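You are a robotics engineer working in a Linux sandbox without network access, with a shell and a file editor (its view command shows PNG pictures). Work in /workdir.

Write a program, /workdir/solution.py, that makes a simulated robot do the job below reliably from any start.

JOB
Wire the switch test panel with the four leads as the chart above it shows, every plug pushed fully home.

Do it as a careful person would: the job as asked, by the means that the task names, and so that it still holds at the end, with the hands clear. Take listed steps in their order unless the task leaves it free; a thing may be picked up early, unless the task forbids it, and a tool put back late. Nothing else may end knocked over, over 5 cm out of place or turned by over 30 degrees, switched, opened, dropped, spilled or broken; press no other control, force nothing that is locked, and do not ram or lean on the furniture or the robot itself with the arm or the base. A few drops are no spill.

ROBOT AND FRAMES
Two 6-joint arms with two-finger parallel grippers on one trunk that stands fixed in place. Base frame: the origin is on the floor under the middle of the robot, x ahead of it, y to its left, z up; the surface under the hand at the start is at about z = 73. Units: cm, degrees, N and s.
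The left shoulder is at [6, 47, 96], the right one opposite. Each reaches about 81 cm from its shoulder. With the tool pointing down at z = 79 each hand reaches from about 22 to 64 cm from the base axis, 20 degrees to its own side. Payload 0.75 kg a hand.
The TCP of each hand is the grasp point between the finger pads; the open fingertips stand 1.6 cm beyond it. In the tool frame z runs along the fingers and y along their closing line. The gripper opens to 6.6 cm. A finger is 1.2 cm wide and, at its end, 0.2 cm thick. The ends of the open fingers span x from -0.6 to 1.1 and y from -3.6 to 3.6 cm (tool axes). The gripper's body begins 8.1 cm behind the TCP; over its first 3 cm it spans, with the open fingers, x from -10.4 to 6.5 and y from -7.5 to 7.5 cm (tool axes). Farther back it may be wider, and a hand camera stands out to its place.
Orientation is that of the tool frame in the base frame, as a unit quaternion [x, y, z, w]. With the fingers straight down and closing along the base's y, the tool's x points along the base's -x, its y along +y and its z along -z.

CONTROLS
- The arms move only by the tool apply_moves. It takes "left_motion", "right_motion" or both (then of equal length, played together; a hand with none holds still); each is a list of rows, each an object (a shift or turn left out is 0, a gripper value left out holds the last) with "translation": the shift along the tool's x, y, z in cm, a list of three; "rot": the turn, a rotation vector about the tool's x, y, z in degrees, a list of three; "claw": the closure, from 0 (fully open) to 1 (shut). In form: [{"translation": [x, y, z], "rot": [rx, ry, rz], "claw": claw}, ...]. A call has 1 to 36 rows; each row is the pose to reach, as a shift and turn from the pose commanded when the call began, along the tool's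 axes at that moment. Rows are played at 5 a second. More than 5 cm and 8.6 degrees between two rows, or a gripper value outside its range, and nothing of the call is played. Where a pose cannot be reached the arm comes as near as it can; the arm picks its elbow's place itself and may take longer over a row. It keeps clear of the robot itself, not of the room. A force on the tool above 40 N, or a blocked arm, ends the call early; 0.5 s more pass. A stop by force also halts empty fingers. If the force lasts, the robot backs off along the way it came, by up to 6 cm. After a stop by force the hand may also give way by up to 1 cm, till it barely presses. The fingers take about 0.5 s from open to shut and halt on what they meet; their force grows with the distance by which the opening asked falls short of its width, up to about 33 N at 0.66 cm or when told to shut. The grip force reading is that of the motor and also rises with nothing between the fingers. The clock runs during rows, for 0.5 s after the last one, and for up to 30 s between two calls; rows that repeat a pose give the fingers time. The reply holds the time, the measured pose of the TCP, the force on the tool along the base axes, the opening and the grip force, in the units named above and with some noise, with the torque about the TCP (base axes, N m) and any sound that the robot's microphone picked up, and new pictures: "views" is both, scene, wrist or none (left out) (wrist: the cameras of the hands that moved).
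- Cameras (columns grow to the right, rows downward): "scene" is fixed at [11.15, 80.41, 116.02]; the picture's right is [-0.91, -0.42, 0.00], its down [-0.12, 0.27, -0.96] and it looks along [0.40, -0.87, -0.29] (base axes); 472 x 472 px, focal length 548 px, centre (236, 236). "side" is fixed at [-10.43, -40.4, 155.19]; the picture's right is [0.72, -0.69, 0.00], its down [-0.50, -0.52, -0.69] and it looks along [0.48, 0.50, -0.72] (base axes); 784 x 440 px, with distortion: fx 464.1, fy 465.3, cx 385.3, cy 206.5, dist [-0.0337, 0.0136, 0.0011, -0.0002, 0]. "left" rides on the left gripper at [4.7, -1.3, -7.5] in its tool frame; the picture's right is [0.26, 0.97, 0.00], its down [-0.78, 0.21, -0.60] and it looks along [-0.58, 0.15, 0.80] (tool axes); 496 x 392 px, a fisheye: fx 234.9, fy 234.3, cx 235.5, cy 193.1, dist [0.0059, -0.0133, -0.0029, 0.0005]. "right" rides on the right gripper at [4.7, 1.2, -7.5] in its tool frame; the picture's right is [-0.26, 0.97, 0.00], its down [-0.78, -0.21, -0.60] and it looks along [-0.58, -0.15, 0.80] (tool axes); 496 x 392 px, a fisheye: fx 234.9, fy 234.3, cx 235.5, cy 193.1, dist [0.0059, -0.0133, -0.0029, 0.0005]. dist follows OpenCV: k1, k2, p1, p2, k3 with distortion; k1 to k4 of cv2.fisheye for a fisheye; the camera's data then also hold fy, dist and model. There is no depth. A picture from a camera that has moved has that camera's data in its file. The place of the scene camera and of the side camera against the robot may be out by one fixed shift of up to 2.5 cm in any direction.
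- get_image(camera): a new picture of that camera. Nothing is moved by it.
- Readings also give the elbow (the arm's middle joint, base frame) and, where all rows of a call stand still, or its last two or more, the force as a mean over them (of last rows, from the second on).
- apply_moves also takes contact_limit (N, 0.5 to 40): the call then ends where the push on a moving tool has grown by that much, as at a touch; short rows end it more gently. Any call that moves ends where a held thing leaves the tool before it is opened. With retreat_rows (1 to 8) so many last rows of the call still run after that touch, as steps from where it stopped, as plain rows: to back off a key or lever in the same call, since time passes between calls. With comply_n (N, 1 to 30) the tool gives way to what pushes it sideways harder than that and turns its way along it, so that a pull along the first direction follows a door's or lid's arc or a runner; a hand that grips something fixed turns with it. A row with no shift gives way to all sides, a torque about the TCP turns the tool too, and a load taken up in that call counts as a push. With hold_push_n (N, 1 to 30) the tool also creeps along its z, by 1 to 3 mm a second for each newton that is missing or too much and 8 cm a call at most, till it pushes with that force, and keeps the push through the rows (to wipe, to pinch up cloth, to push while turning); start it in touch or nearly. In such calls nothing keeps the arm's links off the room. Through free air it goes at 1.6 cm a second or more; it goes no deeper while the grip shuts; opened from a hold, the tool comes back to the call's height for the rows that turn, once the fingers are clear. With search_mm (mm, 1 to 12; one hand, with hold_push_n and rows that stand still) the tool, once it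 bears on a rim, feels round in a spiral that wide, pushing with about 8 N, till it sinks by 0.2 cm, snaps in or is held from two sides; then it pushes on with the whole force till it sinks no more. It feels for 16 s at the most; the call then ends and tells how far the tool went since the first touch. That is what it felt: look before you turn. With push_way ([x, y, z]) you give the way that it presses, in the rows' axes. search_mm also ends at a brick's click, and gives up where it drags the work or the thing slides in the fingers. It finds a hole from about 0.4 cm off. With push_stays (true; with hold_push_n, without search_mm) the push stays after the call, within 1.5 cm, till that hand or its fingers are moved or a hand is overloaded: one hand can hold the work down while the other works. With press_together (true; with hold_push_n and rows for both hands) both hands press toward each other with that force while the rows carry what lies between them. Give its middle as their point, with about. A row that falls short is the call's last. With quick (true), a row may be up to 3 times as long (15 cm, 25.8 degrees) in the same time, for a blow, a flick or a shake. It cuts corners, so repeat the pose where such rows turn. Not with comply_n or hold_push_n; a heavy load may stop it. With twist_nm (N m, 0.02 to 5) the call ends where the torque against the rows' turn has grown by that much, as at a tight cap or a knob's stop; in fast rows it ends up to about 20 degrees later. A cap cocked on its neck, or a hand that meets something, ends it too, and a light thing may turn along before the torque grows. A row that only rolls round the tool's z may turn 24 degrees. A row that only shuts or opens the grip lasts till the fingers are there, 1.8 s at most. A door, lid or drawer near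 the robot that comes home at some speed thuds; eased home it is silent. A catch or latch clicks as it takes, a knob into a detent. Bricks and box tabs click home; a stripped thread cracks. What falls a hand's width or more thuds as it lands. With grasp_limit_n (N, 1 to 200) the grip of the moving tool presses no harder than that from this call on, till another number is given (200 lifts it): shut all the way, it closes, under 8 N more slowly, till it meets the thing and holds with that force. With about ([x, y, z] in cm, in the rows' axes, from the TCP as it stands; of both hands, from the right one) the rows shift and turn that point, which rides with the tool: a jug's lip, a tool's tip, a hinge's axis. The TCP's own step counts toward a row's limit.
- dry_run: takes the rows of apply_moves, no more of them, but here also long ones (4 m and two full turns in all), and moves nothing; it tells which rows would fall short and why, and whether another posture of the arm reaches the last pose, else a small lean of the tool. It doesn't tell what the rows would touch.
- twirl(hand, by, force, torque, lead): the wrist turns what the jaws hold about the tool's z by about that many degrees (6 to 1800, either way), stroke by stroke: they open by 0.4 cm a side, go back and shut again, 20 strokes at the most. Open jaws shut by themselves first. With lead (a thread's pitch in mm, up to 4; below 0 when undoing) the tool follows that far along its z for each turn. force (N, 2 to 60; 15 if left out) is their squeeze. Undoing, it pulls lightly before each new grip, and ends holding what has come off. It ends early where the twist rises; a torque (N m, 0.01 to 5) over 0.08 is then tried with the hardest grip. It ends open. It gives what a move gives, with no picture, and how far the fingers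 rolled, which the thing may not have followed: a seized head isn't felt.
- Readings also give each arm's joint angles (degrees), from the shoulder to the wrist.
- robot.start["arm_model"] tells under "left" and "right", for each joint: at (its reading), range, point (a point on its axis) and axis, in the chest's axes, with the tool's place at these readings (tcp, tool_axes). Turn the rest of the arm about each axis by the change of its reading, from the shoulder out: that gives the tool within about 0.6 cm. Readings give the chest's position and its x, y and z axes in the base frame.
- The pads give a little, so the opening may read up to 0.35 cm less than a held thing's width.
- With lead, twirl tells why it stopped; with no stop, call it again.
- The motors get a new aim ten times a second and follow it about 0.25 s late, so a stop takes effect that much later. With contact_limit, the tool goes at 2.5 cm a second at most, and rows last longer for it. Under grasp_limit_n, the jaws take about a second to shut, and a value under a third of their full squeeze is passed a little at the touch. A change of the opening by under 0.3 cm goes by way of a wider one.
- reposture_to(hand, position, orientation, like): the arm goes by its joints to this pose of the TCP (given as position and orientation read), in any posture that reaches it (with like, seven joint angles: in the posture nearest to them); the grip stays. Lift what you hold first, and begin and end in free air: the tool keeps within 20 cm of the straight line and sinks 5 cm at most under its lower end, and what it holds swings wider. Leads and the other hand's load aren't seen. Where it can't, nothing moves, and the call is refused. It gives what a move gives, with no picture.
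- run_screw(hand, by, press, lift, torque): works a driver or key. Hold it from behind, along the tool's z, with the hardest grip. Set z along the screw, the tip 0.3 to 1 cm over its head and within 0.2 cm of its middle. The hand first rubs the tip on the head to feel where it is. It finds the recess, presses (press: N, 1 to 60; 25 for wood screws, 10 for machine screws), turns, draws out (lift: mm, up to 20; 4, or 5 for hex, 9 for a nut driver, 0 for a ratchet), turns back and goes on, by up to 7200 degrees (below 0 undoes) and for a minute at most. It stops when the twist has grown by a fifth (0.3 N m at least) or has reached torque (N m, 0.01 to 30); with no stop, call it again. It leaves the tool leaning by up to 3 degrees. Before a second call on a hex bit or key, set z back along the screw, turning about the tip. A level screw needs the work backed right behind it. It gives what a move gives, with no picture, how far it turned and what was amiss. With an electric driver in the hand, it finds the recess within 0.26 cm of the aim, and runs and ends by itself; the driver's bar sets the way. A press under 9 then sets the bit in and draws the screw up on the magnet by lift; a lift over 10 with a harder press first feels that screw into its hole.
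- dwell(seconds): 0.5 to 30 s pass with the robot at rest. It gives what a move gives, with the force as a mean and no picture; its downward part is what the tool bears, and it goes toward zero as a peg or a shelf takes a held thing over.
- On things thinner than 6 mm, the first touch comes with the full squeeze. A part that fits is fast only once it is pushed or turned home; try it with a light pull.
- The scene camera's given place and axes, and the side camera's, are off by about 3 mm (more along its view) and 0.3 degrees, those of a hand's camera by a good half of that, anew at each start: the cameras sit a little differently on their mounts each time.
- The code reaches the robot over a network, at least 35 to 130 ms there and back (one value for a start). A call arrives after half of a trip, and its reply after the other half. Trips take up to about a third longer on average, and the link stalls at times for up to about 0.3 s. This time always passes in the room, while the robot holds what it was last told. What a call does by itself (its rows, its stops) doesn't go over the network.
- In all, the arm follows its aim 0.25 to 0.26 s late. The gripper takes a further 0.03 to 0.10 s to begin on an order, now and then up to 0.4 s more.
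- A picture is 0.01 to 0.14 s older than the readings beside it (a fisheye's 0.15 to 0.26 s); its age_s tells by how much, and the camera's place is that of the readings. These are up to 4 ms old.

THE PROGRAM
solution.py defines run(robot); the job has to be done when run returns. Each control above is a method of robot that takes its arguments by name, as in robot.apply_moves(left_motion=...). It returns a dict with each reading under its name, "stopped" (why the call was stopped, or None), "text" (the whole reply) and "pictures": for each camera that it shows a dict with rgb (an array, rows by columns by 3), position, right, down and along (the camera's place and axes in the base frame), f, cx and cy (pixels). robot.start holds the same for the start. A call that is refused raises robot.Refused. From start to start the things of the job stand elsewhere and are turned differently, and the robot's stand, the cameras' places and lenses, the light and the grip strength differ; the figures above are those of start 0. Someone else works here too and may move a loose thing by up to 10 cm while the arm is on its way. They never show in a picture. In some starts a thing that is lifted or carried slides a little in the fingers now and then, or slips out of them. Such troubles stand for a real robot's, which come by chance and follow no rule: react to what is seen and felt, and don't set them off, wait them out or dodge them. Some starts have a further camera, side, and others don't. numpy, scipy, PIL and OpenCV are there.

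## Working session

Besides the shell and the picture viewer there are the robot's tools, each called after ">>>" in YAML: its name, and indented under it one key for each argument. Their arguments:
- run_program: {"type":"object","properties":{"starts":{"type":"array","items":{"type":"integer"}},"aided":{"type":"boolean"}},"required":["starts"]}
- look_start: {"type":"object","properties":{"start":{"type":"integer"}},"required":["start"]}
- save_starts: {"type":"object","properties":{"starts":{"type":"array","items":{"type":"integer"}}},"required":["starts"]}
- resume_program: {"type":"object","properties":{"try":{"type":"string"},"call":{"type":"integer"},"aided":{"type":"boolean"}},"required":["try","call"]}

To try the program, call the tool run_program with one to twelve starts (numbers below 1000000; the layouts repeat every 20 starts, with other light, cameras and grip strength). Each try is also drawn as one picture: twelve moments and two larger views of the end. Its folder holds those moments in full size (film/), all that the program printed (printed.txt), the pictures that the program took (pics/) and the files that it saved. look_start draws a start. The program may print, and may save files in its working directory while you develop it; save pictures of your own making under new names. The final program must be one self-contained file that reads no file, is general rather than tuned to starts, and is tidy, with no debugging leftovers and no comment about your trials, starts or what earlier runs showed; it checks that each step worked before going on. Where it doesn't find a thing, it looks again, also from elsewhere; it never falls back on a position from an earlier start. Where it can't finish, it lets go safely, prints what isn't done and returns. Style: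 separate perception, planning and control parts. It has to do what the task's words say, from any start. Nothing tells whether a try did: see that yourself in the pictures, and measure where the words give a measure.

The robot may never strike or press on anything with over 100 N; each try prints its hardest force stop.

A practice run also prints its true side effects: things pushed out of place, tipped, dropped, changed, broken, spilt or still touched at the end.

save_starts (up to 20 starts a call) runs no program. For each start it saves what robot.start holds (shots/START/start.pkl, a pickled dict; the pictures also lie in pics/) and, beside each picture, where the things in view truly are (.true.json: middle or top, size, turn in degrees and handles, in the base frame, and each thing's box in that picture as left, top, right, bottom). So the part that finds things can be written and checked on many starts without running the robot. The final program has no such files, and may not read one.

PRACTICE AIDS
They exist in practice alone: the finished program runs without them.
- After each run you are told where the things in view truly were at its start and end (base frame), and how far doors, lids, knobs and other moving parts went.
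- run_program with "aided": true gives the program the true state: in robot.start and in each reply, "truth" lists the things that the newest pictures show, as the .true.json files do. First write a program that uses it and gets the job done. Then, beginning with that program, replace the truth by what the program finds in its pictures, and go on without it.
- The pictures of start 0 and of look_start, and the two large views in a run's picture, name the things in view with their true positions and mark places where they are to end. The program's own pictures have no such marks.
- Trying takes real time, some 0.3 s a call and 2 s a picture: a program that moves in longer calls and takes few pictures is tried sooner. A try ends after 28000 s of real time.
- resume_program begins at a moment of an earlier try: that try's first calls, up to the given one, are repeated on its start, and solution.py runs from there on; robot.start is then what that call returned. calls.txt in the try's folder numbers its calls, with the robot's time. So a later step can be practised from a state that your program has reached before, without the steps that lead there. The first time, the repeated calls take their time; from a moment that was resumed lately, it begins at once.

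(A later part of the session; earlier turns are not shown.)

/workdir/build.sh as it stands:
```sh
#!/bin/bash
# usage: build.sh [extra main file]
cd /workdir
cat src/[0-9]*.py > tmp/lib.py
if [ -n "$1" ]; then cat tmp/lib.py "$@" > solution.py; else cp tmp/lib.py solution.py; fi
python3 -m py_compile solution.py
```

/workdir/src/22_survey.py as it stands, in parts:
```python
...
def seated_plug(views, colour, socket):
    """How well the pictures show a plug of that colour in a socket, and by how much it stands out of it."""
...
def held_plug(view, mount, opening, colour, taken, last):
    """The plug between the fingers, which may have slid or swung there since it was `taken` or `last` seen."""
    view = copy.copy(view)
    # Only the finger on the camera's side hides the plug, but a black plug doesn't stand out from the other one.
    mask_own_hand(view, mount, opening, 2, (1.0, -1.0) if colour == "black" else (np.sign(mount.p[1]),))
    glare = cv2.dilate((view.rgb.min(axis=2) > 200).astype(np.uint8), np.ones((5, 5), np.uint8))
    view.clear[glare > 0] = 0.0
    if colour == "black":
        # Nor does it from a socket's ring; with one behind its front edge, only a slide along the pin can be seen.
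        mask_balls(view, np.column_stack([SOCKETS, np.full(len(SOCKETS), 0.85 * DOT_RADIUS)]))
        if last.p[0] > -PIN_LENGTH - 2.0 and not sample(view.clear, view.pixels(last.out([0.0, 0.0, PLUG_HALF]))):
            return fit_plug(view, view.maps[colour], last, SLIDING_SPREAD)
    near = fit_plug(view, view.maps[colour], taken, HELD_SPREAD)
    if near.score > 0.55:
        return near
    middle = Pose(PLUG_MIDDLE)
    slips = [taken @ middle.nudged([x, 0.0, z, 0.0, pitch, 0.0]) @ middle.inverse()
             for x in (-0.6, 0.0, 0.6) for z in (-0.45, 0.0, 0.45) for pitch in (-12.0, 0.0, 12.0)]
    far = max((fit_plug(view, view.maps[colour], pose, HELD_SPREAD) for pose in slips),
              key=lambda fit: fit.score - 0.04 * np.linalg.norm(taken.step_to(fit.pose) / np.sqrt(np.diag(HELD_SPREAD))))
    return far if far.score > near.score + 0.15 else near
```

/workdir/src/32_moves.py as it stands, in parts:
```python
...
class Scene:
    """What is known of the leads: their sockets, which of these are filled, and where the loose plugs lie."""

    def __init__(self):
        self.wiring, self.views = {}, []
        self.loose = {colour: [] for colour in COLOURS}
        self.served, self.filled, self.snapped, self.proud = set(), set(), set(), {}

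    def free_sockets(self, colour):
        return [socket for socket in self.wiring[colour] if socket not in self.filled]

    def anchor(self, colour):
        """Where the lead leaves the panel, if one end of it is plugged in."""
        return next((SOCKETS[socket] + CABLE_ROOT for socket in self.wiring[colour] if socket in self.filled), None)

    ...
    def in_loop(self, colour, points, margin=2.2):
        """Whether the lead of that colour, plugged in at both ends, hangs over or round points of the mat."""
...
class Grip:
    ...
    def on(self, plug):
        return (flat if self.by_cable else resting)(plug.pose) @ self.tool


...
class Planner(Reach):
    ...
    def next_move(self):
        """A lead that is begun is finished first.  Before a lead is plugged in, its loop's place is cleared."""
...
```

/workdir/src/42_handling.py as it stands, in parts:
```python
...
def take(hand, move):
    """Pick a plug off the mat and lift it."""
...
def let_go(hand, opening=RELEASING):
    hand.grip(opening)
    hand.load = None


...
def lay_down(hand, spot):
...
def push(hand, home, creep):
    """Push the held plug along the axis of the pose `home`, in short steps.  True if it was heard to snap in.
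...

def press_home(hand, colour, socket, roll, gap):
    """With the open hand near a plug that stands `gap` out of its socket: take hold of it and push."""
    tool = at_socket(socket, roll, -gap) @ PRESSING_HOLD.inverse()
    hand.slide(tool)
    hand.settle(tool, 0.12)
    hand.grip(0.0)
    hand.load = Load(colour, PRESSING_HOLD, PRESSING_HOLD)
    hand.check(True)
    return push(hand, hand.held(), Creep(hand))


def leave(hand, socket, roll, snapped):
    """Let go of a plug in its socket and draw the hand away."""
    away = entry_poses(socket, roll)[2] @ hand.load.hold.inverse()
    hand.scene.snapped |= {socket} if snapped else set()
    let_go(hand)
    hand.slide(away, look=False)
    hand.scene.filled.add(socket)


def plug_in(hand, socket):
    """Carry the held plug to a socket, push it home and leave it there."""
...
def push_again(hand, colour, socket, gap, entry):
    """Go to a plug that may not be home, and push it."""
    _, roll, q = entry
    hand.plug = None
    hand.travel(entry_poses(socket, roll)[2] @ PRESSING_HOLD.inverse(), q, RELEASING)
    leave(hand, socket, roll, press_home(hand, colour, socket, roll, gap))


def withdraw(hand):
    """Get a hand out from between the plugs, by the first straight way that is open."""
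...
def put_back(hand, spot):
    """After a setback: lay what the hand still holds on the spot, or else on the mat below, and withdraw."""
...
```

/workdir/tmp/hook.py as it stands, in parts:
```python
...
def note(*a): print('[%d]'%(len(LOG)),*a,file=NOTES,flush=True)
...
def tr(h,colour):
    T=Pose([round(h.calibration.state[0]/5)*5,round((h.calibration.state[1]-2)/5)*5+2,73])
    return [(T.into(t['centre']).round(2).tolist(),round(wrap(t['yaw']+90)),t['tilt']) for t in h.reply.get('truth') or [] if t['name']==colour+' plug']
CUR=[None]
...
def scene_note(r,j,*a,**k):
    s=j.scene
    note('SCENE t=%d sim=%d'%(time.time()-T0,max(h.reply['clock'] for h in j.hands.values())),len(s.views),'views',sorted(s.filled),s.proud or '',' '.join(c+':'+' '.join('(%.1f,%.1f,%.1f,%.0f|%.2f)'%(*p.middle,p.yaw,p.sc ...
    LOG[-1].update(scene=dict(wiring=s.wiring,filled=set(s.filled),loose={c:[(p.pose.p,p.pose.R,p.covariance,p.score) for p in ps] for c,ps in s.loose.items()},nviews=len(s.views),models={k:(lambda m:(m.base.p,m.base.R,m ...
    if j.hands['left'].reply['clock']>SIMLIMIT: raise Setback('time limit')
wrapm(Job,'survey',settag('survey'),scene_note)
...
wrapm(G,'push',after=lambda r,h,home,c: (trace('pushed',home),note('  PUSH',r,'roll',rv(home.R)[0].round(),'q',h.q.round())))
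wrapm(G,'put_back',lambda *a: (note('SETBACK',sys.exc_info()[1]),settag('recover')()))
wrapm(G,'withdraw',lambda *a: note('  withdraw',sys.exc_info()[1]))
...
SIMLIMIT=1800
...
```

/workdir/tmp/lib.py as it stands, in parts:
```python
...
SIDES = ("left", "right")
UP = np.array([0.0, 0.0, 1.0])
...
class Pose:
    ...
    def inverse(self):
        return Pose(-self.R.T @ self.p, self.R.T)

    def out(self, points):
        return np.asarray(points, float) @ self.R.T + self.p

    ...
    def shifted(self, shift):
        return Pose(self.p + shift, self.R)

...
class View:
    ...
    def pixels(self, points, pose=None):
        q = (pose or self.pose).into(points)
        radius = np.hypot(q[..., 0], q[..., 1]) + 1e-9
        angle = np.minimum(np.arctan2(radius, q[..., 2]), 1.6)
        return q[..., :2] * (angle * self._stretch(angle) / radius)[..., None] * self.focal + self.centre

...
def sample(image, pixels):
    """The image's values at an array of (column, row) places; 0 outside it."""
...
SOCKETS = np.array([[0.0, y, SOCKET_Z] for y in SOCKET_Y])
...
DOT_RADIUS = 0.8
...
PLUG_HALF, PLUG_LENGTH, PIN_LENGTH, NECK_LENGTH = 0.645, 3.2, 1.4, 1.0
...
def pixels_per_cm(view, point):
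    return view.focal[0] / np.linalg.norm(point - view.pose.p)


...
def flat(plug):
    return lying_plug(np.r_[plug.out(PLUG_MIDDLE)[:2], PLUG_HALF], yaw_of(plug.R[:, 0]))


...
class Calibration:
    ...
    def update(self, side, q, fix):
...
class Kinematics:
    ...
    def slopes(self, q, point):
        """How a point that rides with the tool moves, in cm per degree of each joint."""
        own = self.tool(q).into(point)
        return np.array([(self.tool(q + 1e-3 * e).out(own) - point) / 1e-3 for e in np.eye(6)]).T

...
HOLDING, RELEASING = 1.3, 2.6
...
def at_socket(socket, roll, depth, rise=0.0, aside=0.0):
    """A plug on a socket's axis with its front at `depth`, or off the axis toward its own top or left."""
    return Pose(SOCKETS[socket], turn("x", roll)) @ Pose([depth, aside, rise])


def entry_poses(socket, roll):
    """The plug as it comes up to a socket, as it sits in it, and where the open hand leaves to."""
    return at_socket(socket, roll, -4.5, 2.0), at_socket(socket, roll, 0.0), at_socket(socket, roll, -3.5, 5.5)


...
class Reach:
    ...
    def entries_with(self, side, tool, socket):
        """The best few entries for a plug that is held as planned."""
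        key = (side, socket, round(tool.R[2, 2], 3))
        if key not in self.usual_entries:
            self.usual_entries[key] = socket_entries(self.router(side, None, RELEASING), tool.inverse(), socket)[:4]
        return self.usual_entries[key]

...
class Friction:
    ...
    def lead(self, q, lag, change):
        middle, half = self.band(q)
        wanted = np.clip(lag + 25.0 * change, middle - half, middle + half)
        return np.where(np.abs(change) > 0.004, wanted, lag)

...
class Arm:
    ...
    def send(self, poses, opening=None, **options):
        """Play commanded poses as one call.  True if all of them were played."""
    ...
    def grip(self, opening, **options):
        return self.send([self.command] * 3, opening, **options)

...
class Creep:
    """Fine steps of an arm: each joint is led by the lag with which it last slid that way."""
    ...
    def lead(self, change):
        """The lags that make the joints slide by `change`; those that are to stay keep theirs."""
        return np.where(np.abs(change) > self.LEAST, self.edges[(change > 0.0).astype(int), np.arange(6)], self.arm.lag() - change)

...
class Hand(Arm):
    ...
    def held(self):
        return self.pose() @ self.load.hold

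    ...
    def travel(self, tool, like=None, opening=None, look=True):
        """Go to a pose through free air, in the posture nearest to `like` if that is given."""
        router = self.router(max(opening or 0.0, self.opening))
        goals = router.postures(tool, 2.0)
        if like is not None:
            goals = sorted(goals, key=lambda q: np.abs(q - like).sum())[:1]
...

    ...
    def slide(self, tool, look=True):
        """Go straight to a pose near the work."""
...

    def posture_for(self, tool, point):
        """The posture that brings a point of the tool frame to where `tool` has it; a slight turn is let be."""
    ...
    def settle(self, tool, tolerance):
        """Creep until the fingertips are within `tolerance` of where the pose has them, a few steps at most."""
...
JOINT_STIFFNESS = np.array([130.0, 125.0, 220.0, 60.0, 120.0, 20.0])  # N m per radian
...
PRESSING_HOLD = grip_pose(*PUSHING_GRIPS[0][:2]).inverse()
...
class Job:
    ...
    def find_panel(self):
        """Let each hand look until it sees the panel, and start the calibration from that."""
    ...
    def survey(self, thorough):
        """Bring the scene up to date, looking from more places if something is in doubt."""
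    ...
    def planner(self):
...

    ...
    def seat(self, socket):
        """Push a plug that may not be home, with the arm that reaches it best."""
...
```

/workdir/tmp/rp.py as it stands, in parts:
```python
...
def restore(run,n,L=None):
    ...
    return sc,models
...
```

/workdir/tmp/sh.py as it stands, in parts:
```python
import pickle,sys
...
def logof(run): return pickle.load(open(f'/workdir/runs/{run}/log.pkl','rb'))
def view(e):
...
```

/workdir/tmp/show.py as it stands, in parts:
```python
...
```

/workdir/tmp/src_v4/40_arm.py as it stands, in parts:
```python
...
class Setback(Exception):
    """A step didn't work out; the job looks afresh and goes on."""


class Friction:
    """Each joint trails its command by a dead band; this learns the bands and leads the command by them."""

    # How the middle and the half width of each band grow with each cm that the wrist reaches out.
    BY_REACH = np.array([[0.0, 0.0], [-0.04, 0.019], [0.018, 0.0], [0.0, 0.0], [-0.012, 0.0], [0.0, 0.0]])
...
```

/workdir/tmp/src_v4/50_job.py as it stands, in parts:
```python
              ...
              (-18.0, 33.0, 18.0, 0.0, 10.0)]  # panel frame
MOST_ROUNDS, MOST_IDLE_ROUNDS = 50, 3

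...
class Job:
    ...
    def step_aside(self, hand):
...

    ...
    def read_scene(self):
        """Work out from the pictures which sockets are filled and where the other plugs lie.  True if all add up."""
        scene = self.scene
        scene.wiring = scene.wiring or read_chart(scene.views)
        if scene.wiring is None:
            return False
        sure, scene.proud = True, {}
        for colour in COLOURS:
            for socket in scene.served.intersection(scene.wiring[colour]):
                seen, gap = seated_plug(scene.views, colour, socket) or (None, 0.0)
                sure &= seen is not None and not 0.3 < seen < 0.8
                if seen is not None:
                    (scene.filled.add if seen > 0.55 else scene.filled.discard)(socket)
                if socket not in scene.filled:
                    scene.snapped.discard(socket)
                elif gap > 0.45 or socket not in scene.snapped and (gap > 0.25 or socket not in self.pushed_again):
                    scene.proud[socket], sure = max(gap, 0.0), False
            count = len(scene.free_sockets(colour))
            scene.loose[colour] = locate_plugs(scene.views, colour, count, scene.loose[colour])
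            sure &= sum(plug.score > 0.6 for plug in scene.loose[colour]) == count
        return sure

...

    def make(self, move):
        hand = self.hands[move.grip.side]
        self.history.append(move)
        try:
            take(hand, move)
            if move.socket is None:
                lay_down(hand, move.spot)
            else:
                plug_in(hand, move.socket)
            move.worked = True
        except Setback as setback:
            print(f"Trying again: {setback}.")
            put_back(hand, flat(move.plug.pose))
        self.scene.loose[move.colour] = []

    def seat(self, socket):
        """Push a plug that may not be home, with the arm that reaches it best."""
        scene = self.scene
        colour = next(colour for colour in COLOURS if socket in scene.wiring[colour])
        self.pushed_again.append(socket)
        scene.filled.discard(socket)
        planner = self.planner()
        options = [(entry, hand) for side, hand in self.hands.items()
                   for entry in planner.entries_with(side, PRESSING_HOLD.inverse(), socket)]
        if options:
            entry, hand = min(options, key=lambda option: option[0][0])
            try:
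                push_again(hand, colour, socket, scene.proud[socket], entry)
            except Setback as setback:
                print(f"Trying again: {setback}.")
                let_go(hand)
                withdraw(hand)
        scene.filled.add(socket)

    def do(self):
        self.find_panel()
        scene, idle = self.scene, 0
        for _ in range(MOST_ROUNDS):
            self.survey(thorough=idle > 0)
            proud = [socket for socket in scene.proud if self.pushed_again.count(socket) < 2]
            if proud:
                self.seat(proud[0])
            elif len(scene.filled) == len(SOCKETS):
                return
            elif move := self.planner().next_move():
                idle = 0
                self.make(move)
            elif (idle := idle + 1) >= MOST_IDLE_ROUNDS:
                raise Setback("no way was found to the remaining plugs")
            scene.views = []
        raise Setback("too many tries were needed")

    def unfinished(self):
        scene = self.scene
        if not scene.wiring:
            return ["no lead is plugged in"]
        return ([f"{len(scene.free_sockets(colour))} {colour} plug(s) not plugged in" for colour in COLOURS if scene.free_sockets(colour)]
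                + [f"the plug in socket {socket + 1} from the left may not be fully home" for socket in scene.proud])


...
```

View /workdir/tmp/z.png

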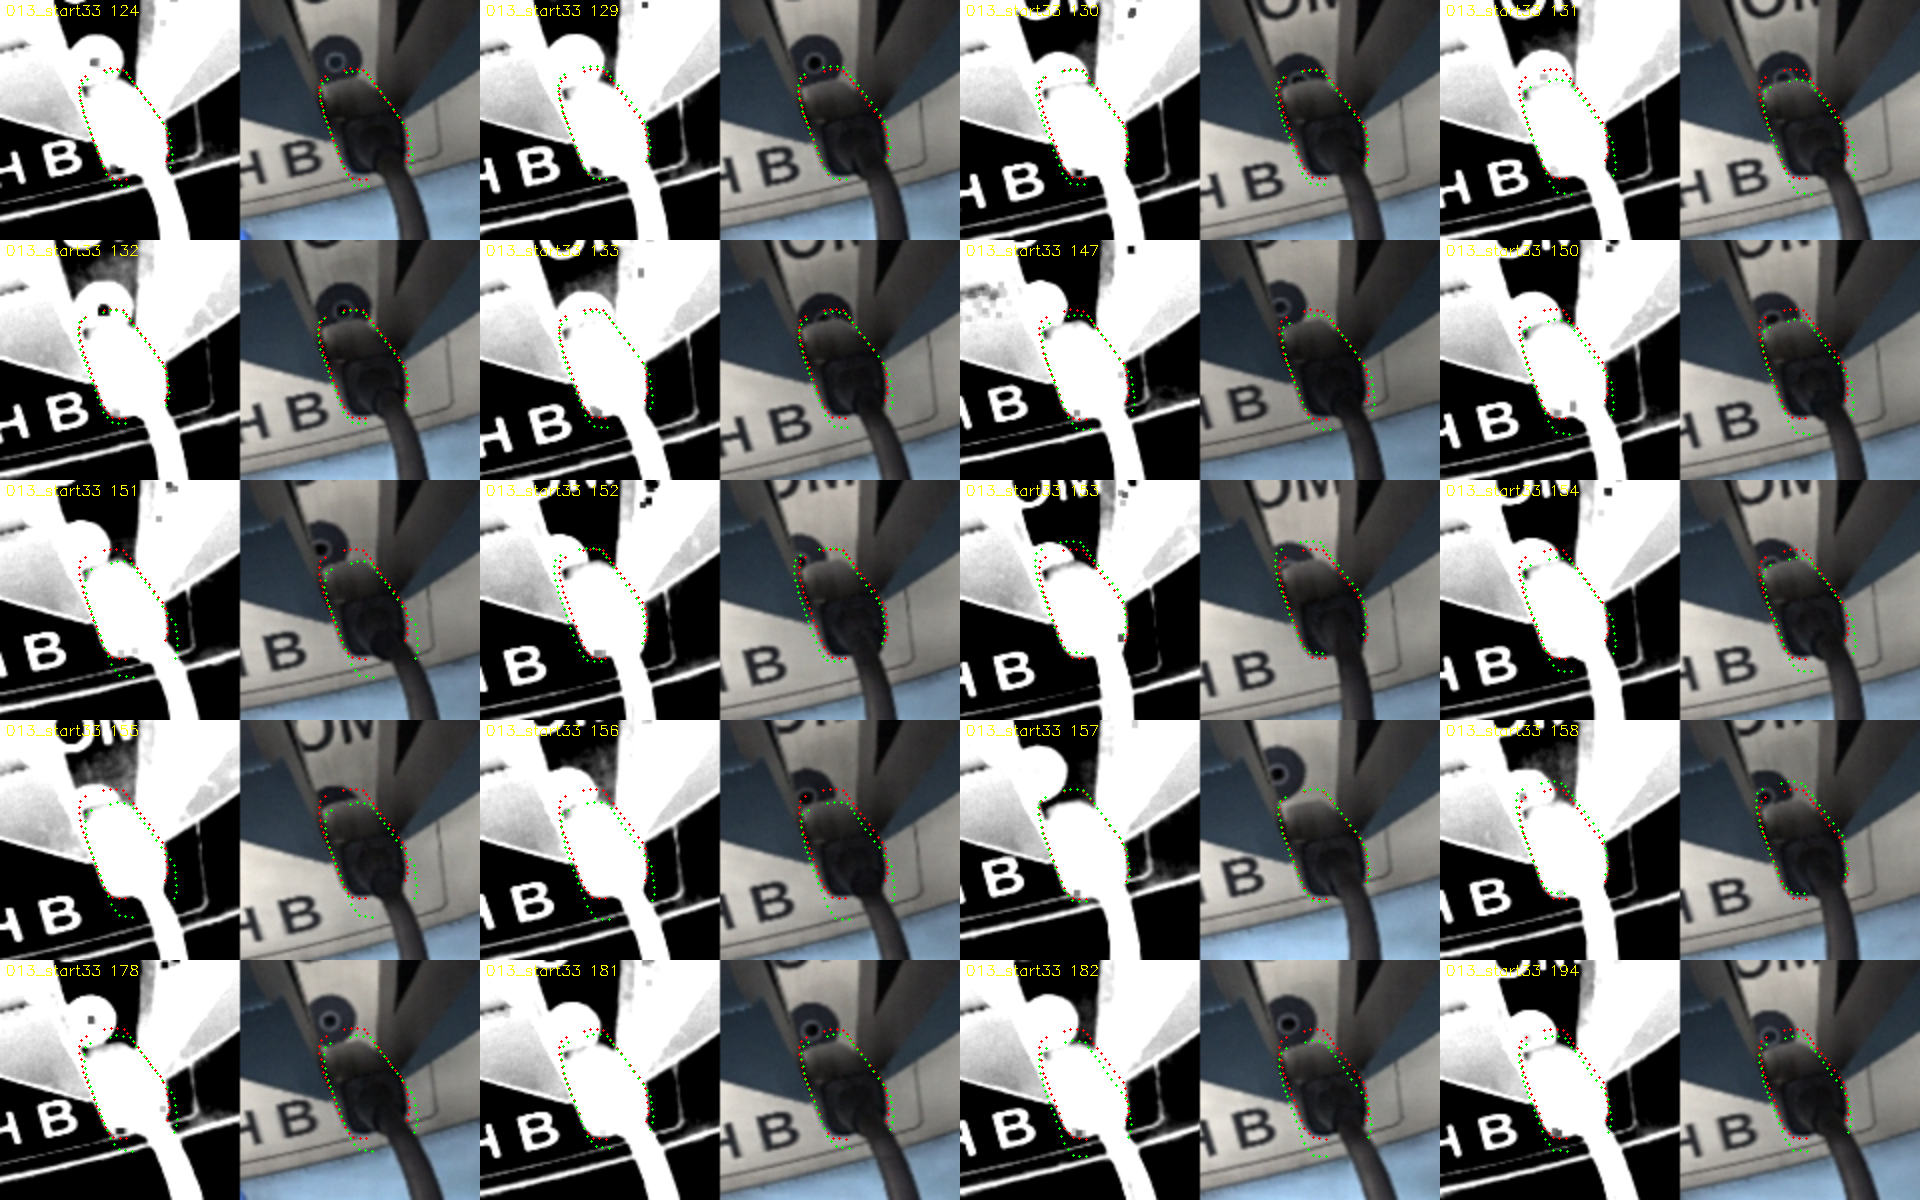

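```bash
cd /workdir && python3 - <<'EOF'
p='src/22_survey.py'; s=open(p).read()
s=s.replace('''        if last.p[0] > -PIN_LENGTH - 2.0 and not sample(view.clear, view.pixels(last.out([0.0, 0.0, PLUG_HALF]))):
''','''        apart = np.linalg.norm(view.pixels(SOCKETS) - view.pixels(last.out(PLUG_HALF * UP)), axis=1).min()
        if apart < DOT_RADIUS * pixels_per_cm(view, last.p):
''')
open(p,'w').write(s)
EOF
./build.sh tmp/hook.py; cd tmp; python3 ih2.py | tail -4; cat > gp.py <<'EOF'
from rp import *
for run in sys.argv[1:]:
    L=logof(run); print(run)
    for e in L:
        if 'scene' in e and e['scene']['filled']:
            sc,_=restore(run,e['n'],L); row=['     ']*8
            for c,ss in sc.wiring.items():
                for k in ss:
                    if k in sc.filled:
                        r=seated_plug(sc.views,c,k); row[k]='%5.2f'%r[1] if r else ' none'
            print('  %4d %2d'%(e['n'],len(sc.views)),' '.join(row))
EOF
python3 gp.py 014_start51 014_start44 014_start46 014_start43
```

```text
black near 97 median [-0.09 -0.    1.79  0.72] mean|.| [0.18 0.07 2.82] z>.25: 2  x>.35: 13 pitch>5: 21
black far 62 median [-0.14 -0.06  1.78  0.67] mean|.| [0.18 0.1  2.36] z>.25: 2  x>.35: 4 pitch>5: 4
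other near 29 median [-0.1  -0.03  0.72  0.67] mean|.| [0.12 0.07 1.01] z>.25: 0  x>.35: 0 pitch>5: 0
other far 32 median [-0.2  -0.03  0.94  0.72] mean|.| [0.19 0.06 1.19] z>.25: 1  x>.35: 2 pitch>5: 0
014_start51
    70 12              0.17                              
   104  4              0.20       -0.01                  
   119  4              0.15       -0.01                  
   134  4              0.21       -0.01                  
   170  4       -0.06  0.22       -0.03                  
   187  4       -0.07  0.20        0.14                  
   198  4       -0.06  0.25        0.16                  
   218  4       -0.08  0.20        0.09                  
   251  4 -0.10 -0.07  0.23        0.04                  
   266  4 -0.17 -0.08  0.23        0.05                  
   305  4 -0.17 -0.04  0.23        0.10  0.13            
   343  4 -0.09 -0.10  0.23  0.01 -0.02  0.01            
   380  4 -0.16 -0.10  0.24  0.05 -0.01  0.01 -0.27      
   396  4 -0.10 -0.14  0.23  0.05  0.03  0.07  0.17      
   436  4 -0.17 -0.09  0.22  0.09  0.10  0.14  0.07 -0.15
014_start44
    73  4        0.04                                    
   110  4 -0.03  0.03                                    
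   126  4 -0.05  0.05                                    
   141  4 -0.03 -0.01                                    
   174  4 -0.04 -0.01  0.15                              
   208  4 -0.03  0.00  0.11        0.07                  
   248  4 -0.03 -0.04  0.17        0.04  0.14            
   286  4 -0.05  0.00  0.12  0.14  0.01  0.07            
   323  4 -0.08  0.02  0.18  0.05  0.02  0.12 -0.18      
   360  4 -0.12 -0.06  0.20  0.10  0.05  0.23 -0.31 -0.33
014_start46
    83 12       -0.11                                    
   118  4  0.01  0.04                                    
   133  4 -0.10  0.04                                    
   170  4 -0.00  0.07                         -0.21      
   206  4 -0.09  0.03                          0.10  0.02
   258  4 -0.13  0.05  0.13                    0.17 -0.09
   296  4 -0.10  0.04  0.20        0.04        0.09 -0.14
   341  4 -0.10  0.04  0.22        0.09  0.09 -0.12 -0.13
   376  4 -0.10  0.07  0.19  0.17  0.04 -0.03  0.17 -0.10
014_start43
    76  4                                     -0.35      
    92  4                                     -0.31      
   138 12                                     -0.29      
   163 12                                     -0.34      
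   212 12                                     -0.24      
   240 12                                     -0.32      
   265 12                                     -0.34      
   310 12              0.27                   -0.35      
   374 12              0.25        0.08       -0.32      
   411  4              0.19        0.12        0.22 -0.27
   467  4       -0.07  0.26        0.13       -0.36 -0.29
   505  4 -0.12 -0.08  0.22        0.07       -0.22 -0.29
   542  4 -0.14 -0.06  0.27        0.05  0.12 -0.32 -0.31
   557  4 -0.04 -0.06  0.24        0.10  0.11 -0.17 -0.27
   592  4 -0.05 -0.08  0.21  0.10  0.05  0.11 -0.15 -0.27
```

```bash
cd /workdir && cat > tmp/e12.py <<'EOF'

def _run(robot):
    job=Job(robot); job.find_panel(); sc=job.scene; sc.served={1,2,4}; sc.snapped={1,2,4}
    job.survey(False)
    for k in (4,2):
        sc.proud[k]=0.1; job.seat(k); h=job.hands['left']
        note('after',k,tr(h,'yellow'))
        job.survey(False); note('after survey',k,tr(job.hands['left'],'yellow'))
    # pull test on socket 2
    sc.filled.discard(2); h=job.hands['left']; TAG[0]='again'; CUR[0]='yellow'
    _,roll,q=job.planner().entries_with('left',PRESSING_HOLD.inverse(),2)[0]
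    h.plug=None; h.travel(entry_poses(2,roll)[2]@PRESSING_HOLD.inverse(),q,RELEASING)
    tool=at_socket(2,roll,0.0)@PRESSING_HOLD.inverse(); h.slide(tool); h.settle(tool,0.12); h.grip(0.0)
    model=h.model(); q0=h.q.copy(); tip=model.tool(q0).p; cr=Creep(h)
    back=h.posture_for(model.tool(q0).shifted([-0.3,0,0]),np.zeros(3))-q0; lag=cr.lead(back)
    for F in (2,4,6,8,10,12,14,16,18,20,23,26):
        give=np.degrees(np.degrees(np.array([-F,0,0])@model.slopes(q0,tip)/100.0)/JOINT_STIFFNESS)
        h.send([h.kinematics.tool(q0+lag+give)]*2,views='wrist')
        note('pull',F,h.reply['left_wrist_force'],model.tool(h.q).p-tip,tr(h,'yellow'))
        if (model.tool(h.q).p-tip)[0]<-1.0: break
EOF
./build.sh tmp/hook.py tmp/e12.py
```

```text
(no output)
```

>>> resume_program:
  try: "014_start51"
  call: 218
  aided: true

```text
start 51: the program ran to its end; ended at 504 s after 0 calls; force stops 5, the hardest at 40 N; side effects: none; picture: runs/015_start51/film.png
truly, at the start (base frame, cm): red test lead middle [38.7, -12.9, 73.3]; red plug middle [48.5, -8.4, 73.6], turned -84.0 degrees; red plug middle [49.2, -15.2, 73.6], turned -84.0 degrees; yellow test lead middle [37.0, 31.1, 73.3]; yellow plug middle [47.7, 32.2, 73.6], turned -103.0 degrees; yellow plug middle [46.2, 25.5, 73.6], turned -103.0 degrees; blue test lead middle [26.2, -16.9, 73.3]; blue plug middle [36.5, -13.6, 73.7], turned -91.0 degrees; blue plug middle [36.4, -20.4, 73.6], turned -91.0 degrees; black test lead middle [33.0, 16.2, 73.3]; black plug middle [43.7, 16.9, 73.6], turned -105.0 degrees; black plug middle [42.0, 10.3, 73.6], turned -104.0 degrees
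truly, at the end (base frame, cm): red test lead middle [41.0, 20.3, 75.4]; red plug middle [41.9, 10.7, 73.7], turned 33.0 degrees; red plug middle [53.2, 17.5, 78.0], turned 90.0 degrees; yellow test lead middle [43.5, -2.8, 76.1]; yellow plug middle [48.6, 4.6, 73.8], turned 157.0 degrees; yellow plug middle [53.6, -2.5, 78.0], turned -91.0 degrees; blue test lead middle [28.0, -10.0, 73.4]; blue plug middle [38.0, -2.0, 73.7], turned -71.0 degrees; blue plug middle [36.5, -20.2, 73.6], turned -123.0 degrees; black test lead middle [28.2, -2.8, 73.3]; black plug middle [36.9, -0.4, 73.6], turned -99.0 degrees; black plug middle [39.5, -3.2, 73.7], turned -79.0 degrees; thumb nut middle [53.0, 60.0, 73.6], turned -90.0 degrees; thumb nut middle [59.5, 60.0, 73.6], turned -90.0 degrees; switch handle middle [70.5, 67.0, 74.2], turned -78.0 degrees; flat spindle middle [70.5, 77.0, 77.8], turned -90.0 degrees
c=job.scene; sc.served={1,2,4}; sc.snapped={1,2,4}
  File "solution.py", line 2126, in __init__
    self.hands = {side: Hand(robot, side, self.scene) for side in SIDES}
                        ~~~~^^^^^^^^^^^^^^^^^^^^^^^^^
  File "solution.py", line 1775, in __init__
    self.first_view = View(robot.start["pictures"][side])
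                           ~~~~~~~~~~~~~~~~~~~~~~~^^^^^^
KeyError: 'left'
```

```bash
cd /workdir && ./build.sh tmp/hook.py; cd tmp; cat > ff.py <<'EOF'
from sh import *
np.set_printoptions(precision=1,suppress=True,linewidth=200)
for run in sys.argv[1:]:
    L=logof(run)
    for side in SIDES:
        F=np.array([e['F'] for e in L if e['side']==side and e['tag'] in('survey','lay','take')])
        print(run,side,len(F),'pcts |F|',np.percentile(np.linalg.norm(F,axis=1),[50,90,99,100]),'x',np.percentile(F[:,0],[1,99]),'y',np.percentile(F[:,1],[1,99]),'z',np.percentile(F[:,2],[1,99]))
EOF
python3 ff.py 014_start51 014_start44 014_start46 014_start43; grep -l contact_limit *.py; grep -h "touch\|contact" ../runs/00[2-9]*/{printed,notes}.txt 2>/dev/null | cut -c1-250 | sort | uniq -c | sort -rn | head
```

```text
014_start51 left 131 pcts |F| [11.8 14.5 17.9 19.8] x [-10.3  10.4] y [-13.2  14.2] z [-10.1  10. ]
014_start51 right 95 pcts |F| [11.4 15.3 20.5 21.9] x [-13.3   9.3] y [-14.7  13.3] z [-8.1  6.9]
014_start44 left 97 pcts |F| [11.8 14.7 23.3 25.7] x [-9.   9.3] y [-15.2  20.1] z [-9.5  7.8]
014_start44 right 61 pcts |F| [11.1 12.7 14.  14.3] x [-7.  9.] y [-12.1  10.3] z [-8.5  6.8]
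014_start46 left 72 pcts |F| [10.2 14.1 17.  17.8] x [-6.9  7.8] y [-12.4  14.5] z [-8.5  7.4]
014_start46 right 81 pcts |F| [12.2 15.9 18.8 19.3] x [-8.3  8.2] y [-15.3  16.3] z [-9.4  7.4]
014_start43 left 145 pcts |F| [ 9.9 12.9 16.2 17.6] x [-8.4  9.8] y [-11.6  13.4] z [-8.3  7. ]
014_start43 right 168 pcts |F| [10.4 14.2 16.2 16.6] x [-8.4  7.7] y [-15.2  11.7] z [-8.6 11. ]
e4.py
      1 [32]     ['the left tool went since the first touch: [0.11, -0.31, 0.01]', 'stopped in row 15 (left hand): the force on the tool passed its limit at 40 N (the readings are from after the stop); the commanded pose is now the measured one']
```

```bash
cd /workdir && python3 - <<'EOF'
p='src/32_moves.py'; s=open(p).read()
s=s.replace("self.served, self.filled, self.snapped, self.proud = set(), set(), set(), {}","self.served, self.filled, self.doubtful, self.proud = set(), set(), set(), {}")
s=s.replace('''    """What is known of the leads: their sockets, which of these are filled, and where the loose plugs lie."""
''','''    """What is known of the leads: their sockets, which of these are filled, and where the loose plugs lie.

    A socket is `served` once a plug was brought to it, and `doubtful` if that didn't snap in or may have been
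    tugged since.  `proud` gives the gaps of the plugs that need another push.
    """
''')
open(p,'w').write(s)
p='src/42_handling.py'; s=open(p).read()
s=s.replace('''def leave(hand, socket, roll, snapped):''','''def leave(hand, socket, roll, home):''')
s=s.replace('''    hand.scene.snapped |= {socket} if snapped else set()
''','''    (hand.scene.doubtful.discard if home else hand.scene.doubtful.add)(socket)
''')
s=s.replace('''    leave(hand, socket, roll, press_home(hand, colour, socket, roll, gap))


def withdraw''','''    press_home(hand, colour, socket, roll, gap)
    leave(hand, socket, roll, True)


def withdraw''')
open(p,'w').write(s)
p='src/40_arm.py'; s=open(p).read()
s=s.replace('''    """A step didn't work out; the job looks afresh and goes on."""

''','''    """A step didn't work out; the job looks afresh and goes on."""


# A fit that breaks down on an odd picture is a setback too.
SETBACKS = (Setback, ArithmeticError, LookupError, ValueError, cv2.error)

''')
open(p,'w').write(s)
p='src/50_job.py'; s=open(p).read()
s=s.replace('''                if socket not in scene.filled:
                    scene.snapped.discard(socket)
                elif gap > 0.45 or socket not in scene.snapped and (gap > 0.25 or socket not in self.pushed_again):
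                    scene.proud[socket], sure = max(gap, 0.0), False
''','''                if socket in scene.filled and (gap > 0.45 or socket in scene.doubtful):
                    scene.proud[socket] = max(gap, 0.0)
                    sure &= gap < 0.45
''')
a=s.index('    def make(self, move):'); b=s.index('    def seat(')
s=s[:a]+'''    def make(self, move):
        scene, hand = self.scene, self.hands[move.grip.side]
        self.history.append(move)
        for colour, sockets in scene.wiring.items():
            if move.grip.fouled and not scene.free_sockets(colour) and scene.in_loop(colour, move.plug.middle, 0.0):
                scene.doubtful.update(sockets)
        try:
            take(hand, move)
            if move.socket is None:
                lay_down(hand, move.spot)
            else:
                plug_in(hand, move.socket)
            move.worked = True
        except SETBACKS as setback:
            print(f"Trying again: {setback}.")
            if hand.reply["stopped"]:
                scene.doubtful.update(scene.filled)
            put_back(hand, flat(move.plug.pose))
        scene.loose[move.colour] = []

'''+s[b:]
s=s.replace('''            except Setback as setback:
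                print(f"Trying again: {setback}.")
                let_go(hand)''','''            except SETBACKS as setback:
                print(f"Trying again: {setback}.")
                let_go(hand)''')
a=s.index('    def do(self):'); b=s.index('    def unfinished(')
s=s[:a]+'''    def advance(self, thorough):
        """Look, and do the next thing that is needed.  False if there was nothing that could be done."""
        self.scene.views = [view for view in self.scene.views if not self.history]
        self.survey(thorough)
        if proud := [socket for socket in self.scene.proud if self.pushed_again.count(socket) < MOST_PUSHES]:
            self.seat(proud[0])
        elif move := self.planner().next_move():
            self.make(move)
        return bool(proud or move)

    def do(self):
        self.find_panel()
        idle = 0
        for _ in range(MOST_ROUNDS):
            try:
                idle = 0 if self.advance(thorough=idle > 0) else idle + 1
                if idle and len(self.scene.filled) == len(SOCKETS):
                    return
            except SETBACKS as setback:
                print(f"Trying again: {setback}.")
                idle += 1
            if idle >= MOST_IDLE_ROUNDS:
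                raise Setback("no way was found to the remaining plugs")
        raise Setback("too many tries were needed")

    def clear_hands(self):
        for hand in self.hands.values():
            if hand.calibration is not None:
                with contextlib.suppress(*SETBACKS):
                    if hand.load is not None:
                        put_back(hand, flat(hand.held()))
                    self.step_aside(hand)

'''+s[b:]
s=s.replace("MOST_ROUNDS, MOST_IDLE_ROUNDS = 50, 3","MOST_ROUNDS, MOST_IDLE_ROUNDS, MOST_PUSHES = 60, 3, 3")
s=s.replace('''    except Setback as setback:
        print(f"Stopped: {setback}.")
''','''    except SETBACKS as setback:
        print(f"Stopped: {setback}.")
    job.clear_hands()
''')
s=s.replace("        self.scene.views = [view for view in self.scene.views if not self.history]\n","        if self.history:\n            self.scene.views = []\n")
open(p,'w').write(s)
p='tmp/hook.py'; s=open(p).read()
s=s.replace("if j.hands['left'].reply['clock']>SIMLIMIT: raise Setback('time limit')","if j.hands['left'].reply['clock']>SIMLIMIT: raise RuntimeError('time limit')")
s=s.replace("(note('SETBACK',sys.exc_info()[1]),","(note('SETBACK',sys.exc_info()[1],'' if sys.exc_info()[0] is Setback else traceback.format_exc()),")
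open(p,'w').write(s)
EOF
./build.sh tmp/hook.py; cd tmp; python3 rp.py 014_start51:134 014_start43:76 | grep -v "^   [a-z]* \[.*spots"
```

```text
014_start51:134 [2, 4]
   red [-6.24 -8.01] -13 right tilt 40  open 3.2   cost 4.8 -> (array([-20.5,   4. ]), 0) 2.9
014_start43:76 [6]
   black [-6.67 -3.91] 118 left tilt -40 rev open 3.2   cost 4.1 -> (array([-14.5, -18. ]), 80) 2.9
```

>>> run_program:
  starts: [61,48,56,50]
  aided: true

```text
start 61: the program ran to its end; ended at 946 s after 431 calls; force stops 0; side effects: none; picture: runs/016_start61/film.png
truly, at the start (base frame, cm): red test lead middle [32.7, -20.2, 73.3]; red plug middle [42.1, -14.9, 73.6], turned -79.0 degrees; red plug middle [43.4, -21.6, 73.6], turned -79.0 degrees; yellow test lead middle [30.6, 11.1, 73.5]; yellow plug middle [38.1, 15.8, 73.7], turned 133.0 degrees; yellow plug middle [41.0, 10.7, 73.6], turned 80.0 degrees; blue test lead middle [35.0, -28.1, 73.3]; blue plug middle [45.6, -26.0, 73.6], turned -97.0 degrees; blue plug middle [44.8, -32.7, 73.6], turned -97.0 degrees; black test lead middle [34.1, -0.2, 73.3]; black plug middle [44.9, 0.6, 73.6], turned -104.0 degrees; black plug middle [43.1, -6.0, 73.6], turned -104.0 degrees
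truly, at the end (base frame, cm): red test lead middle [43.8, 12.3, 75.8]; red plug middle [53.6, 17.0, 78.0], turned -90.0 degrees; red plug middle [53.6, 7.5, 78.0], turned -90.0 degrees; yellow test lead middle [44.2, -5.2, 75.5]; yellow plug middle [53.6, 2.0, 78.0], turned -90.0 degrees; yellow plug middle [53.6, -12.5, 77.9], turned -90.0 degrees; blue test lead middle [44.1, -10.9, 75.9]; blue plug middle [53.6, -3.5, 78.0], turned -90.0 degrees; blue plug middle [53.6, -18.0, 78.0], turned -90.0 degrees; black test lead middle [43.7, -28.2, 75.9]; black plug middle [53.6, -23.5, 78.0], turned -90.0 degrees; black plug middle [53.6, -33.0, 78.0], turned -90.0 degrees; thumb nut middle [53.0, 50.0, 73.6], turned -90.0 degrees
All four leads are plugged in as the chart shows.

start 48: the program ran to its end; ended at 1207 s after 654 calls; force stops 0; side effects: none; picture: runs/016_start48/film.png
truly, at the start (base frame, cm): red test lead middle [33.6, -16.8, 73.3]; red plug middle [42.5, -10.6, 73.6], turned -73.0 degrees; red plug middle [44.4, -17.1, 73.6], turned -73.0 degrees; yellow test lead middle [37.7, 20.6, 73.3]; yellow plug middle [48.4, 20.1, 73.6], turned -111.0 degrees; yellow plug middle [46.0, 13.8, 73.6], turned -111.0 degrees; blue test lead middle [28.6, -27.3, 73.3]; blue plug middle [39.1, -24.8, 73.6], turned -95.0 degrees; blue plug middle [38.5, -31.6, 73.6], turned -95.0 degrees; black test lead middle [33.9, 2.2, 73.3]; black plug middle [44.1, 5.6, 73.6], turned -89.0 degrees; black plug middle [44.1, -1.2, 73.6], turned -89.0 degrees
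truly, at the end (base frame, cm): red test lead middle [43.8, 12.2, 75.7]; red plug middle [53.5, 17.0, 78.0], turned -90.0 degrees; red plug middle [53.6, 7.5, 78.0], turned -90.0 degrees; yellow test lead middle [44.1, -5.2, 76.0]; yellow plug middle [53.6, 2.0, 78.0], turned -90.0 degrees; yellow plug middle [53.6, -12.5, 78.0], turned -90.0 degrees; blue test lead middle [44.1, -11.5, 76.2]; blue plug middle [53.6, -3.5, 78.0], turned -89.0 degrees; blue plug middle [53.6, -18.0, 78.0], turned -90.0 degrees; black test lead middle [43.8, -28.1, 75.9]; black plug middle [53.6, -23.5, 78.0], turned -90.0 degrees; black plug middle [53.6, -33.0, 78.0], turned -91.0 degrees; thumb nut middle [53.0, 50.0, 73.6], turned -90.0 degrees; thumb nut middle [59.5, 50.0, 73.6], turned -90.0 degrees; contact bridge middle [57.5, 56.4, 73.5], turned -104.0 degrees
Trying again: the red plug didn't go in.
All four leads are plugged in as the chart shows.

start 56: the program ran to its end; ended at 1017 s after 518 calls; force stops 0; side effects: none; picture: runs/016_start56/film.png
truly, at the start (base frame, cm): red test lead middle [31.8, 5.9, 73.3]; red plug middle [42.6, 6.1, 73.6], turned -107.0 degrees; red plug middle [40.6, -0.4, 73.6], turned -107.0 degrees; yellow test lead middle [23.5, 26.5, 75.7]; yellow plug middle [31.4, 32.7, 73.7], turned -59.0 degrees; yellow plug middle [33.2, 28.9, 74.0], turned 12.0 degrees; blue test lead middle [29.0, -14.4, 73.3]; blue plug middle [39.8, -14.4, 73.6], turned -108.0 degrees; blue plug middle [37.7, -20.8, 73.6], turned -108.0 degrees; black test lead middle [29.5, 17.2, 73.3]; black plug middle [40.0, 19.9, 73.6], turned -91.0 degrees; black plug middle [39.4, 13.2, 73.6], turned -95.0 degrees
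truly, at the end (base frame, cm): red test lead middle [38.8, 27.3, 75.9]; red plug middle [48.6, 32.0, 78.0], turned -90.0 degrees; red plug middle [48.6, 22.5, 78.0], turned -90.0 degrees; yellow test lead middle [39.1, 9.8, 76.0]; yellow plug middle [48.6, 17.0, 78.0], turned -90.0 degrees; yellow plug middle [48.6, 2.5, 78.0], turned -90.0 degrees; blue test lead middle [39.0, 4.2, 76.1]; blue plug middle [48.6, 11.5, 78.0], turned -90.0 degrees; blue plug middle [48.6, -3.0, 77.9], turned -90.0 degrees; black test lead middle [38.8, -13.3, 76.0]; black plug middle [48.6, -8.5, 78.0], turned -90.0 degrees; black plug middle [48.6, -18.0, 78.0], turned -90.0 degrees; thumb nut middle [48.0, 65.0, 73.6], turned -90.0 degrees; rubber stamp middle [30.0, -79.8, 93.9], turned 180.0 degrees
Trying again: the right arm didn't get there (out of reach).
All four leads are plugged in as the chart shows.

start 50: the program ran to its end; ended at 1196 s after 613 calls; force stops 0; side effects: none; picture: runs/016_start50/film.png
truly, at the start (base frame, cm): red test lead middle [25.0, 9.1, 73.4]; red plug middle [35.3, 12.2, 73.7], turned -91.0 degrees; red plug middle [35.2, 5.3, 73.6], turned -91.0 degrees; yellow test lead middle [30.4, 41.0, 73.3]; yellow plug middle [41.2, 40.9, 73.6], turned -109.0 degrees; yellow plug middle [39.0, 34.5, 73.6], turned -109.0 degrees; blue test lead middle [31.1, -6.2, 73.3]; blue plug middle [41.8, -4.9, 73.6], turned -101.0 degrees; blue plug middle [40.5, -11.6, 73.6], turned -101.0 degrees; black test lead middle [32.8, 11.3, 73.3]; black plug middle [39.3, 19.9, 73.6], turned -55.0 degrees; black plug middle [43.1, 14.2, 73.6], turned -55.0 degrees
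truly, at the end (base frame, cm): red test lead middle [38.8, 32.2, 75.6]; red plug middle [48.6, 37.0, 78.0], turned -90.0 degrees; red plug middle [48.6, 27.5, 78.0], turned -90.0 degrees; yellow test lead middle [39.1, 14.8, 75.9]; yellow plug middle [48.6, 22.0, 78.0], turned -90.0 degrees; yellow plug middle [48.6, 7.5, 78.0], turned -91.0 degrees; blue test lead middle [39.0, 9.2, 76.1]; blue plug middle [48.6, 16.5, 78.0], turned -90.0 degrees; blue plug middle [48.6, 2.0, 78.0], turned -90.0 degrees; black test lead middle [38.8, -8.2, 75.9]; black plug middle [48.6, -3.5, 78.0], turned -90.0 degrees; black plug middle [48.6, -13.0, 78.0], turned -90.0 degrees; rubber stamp middle [30.0, -74.8, 93.9], turned 180.0 degrees; ink pad middle [17.0, -77.8, 90.8], turned 180.0 degrees
Trying again: the black plug didn't go in.
All four leads are plugged in as the chart shows.
```

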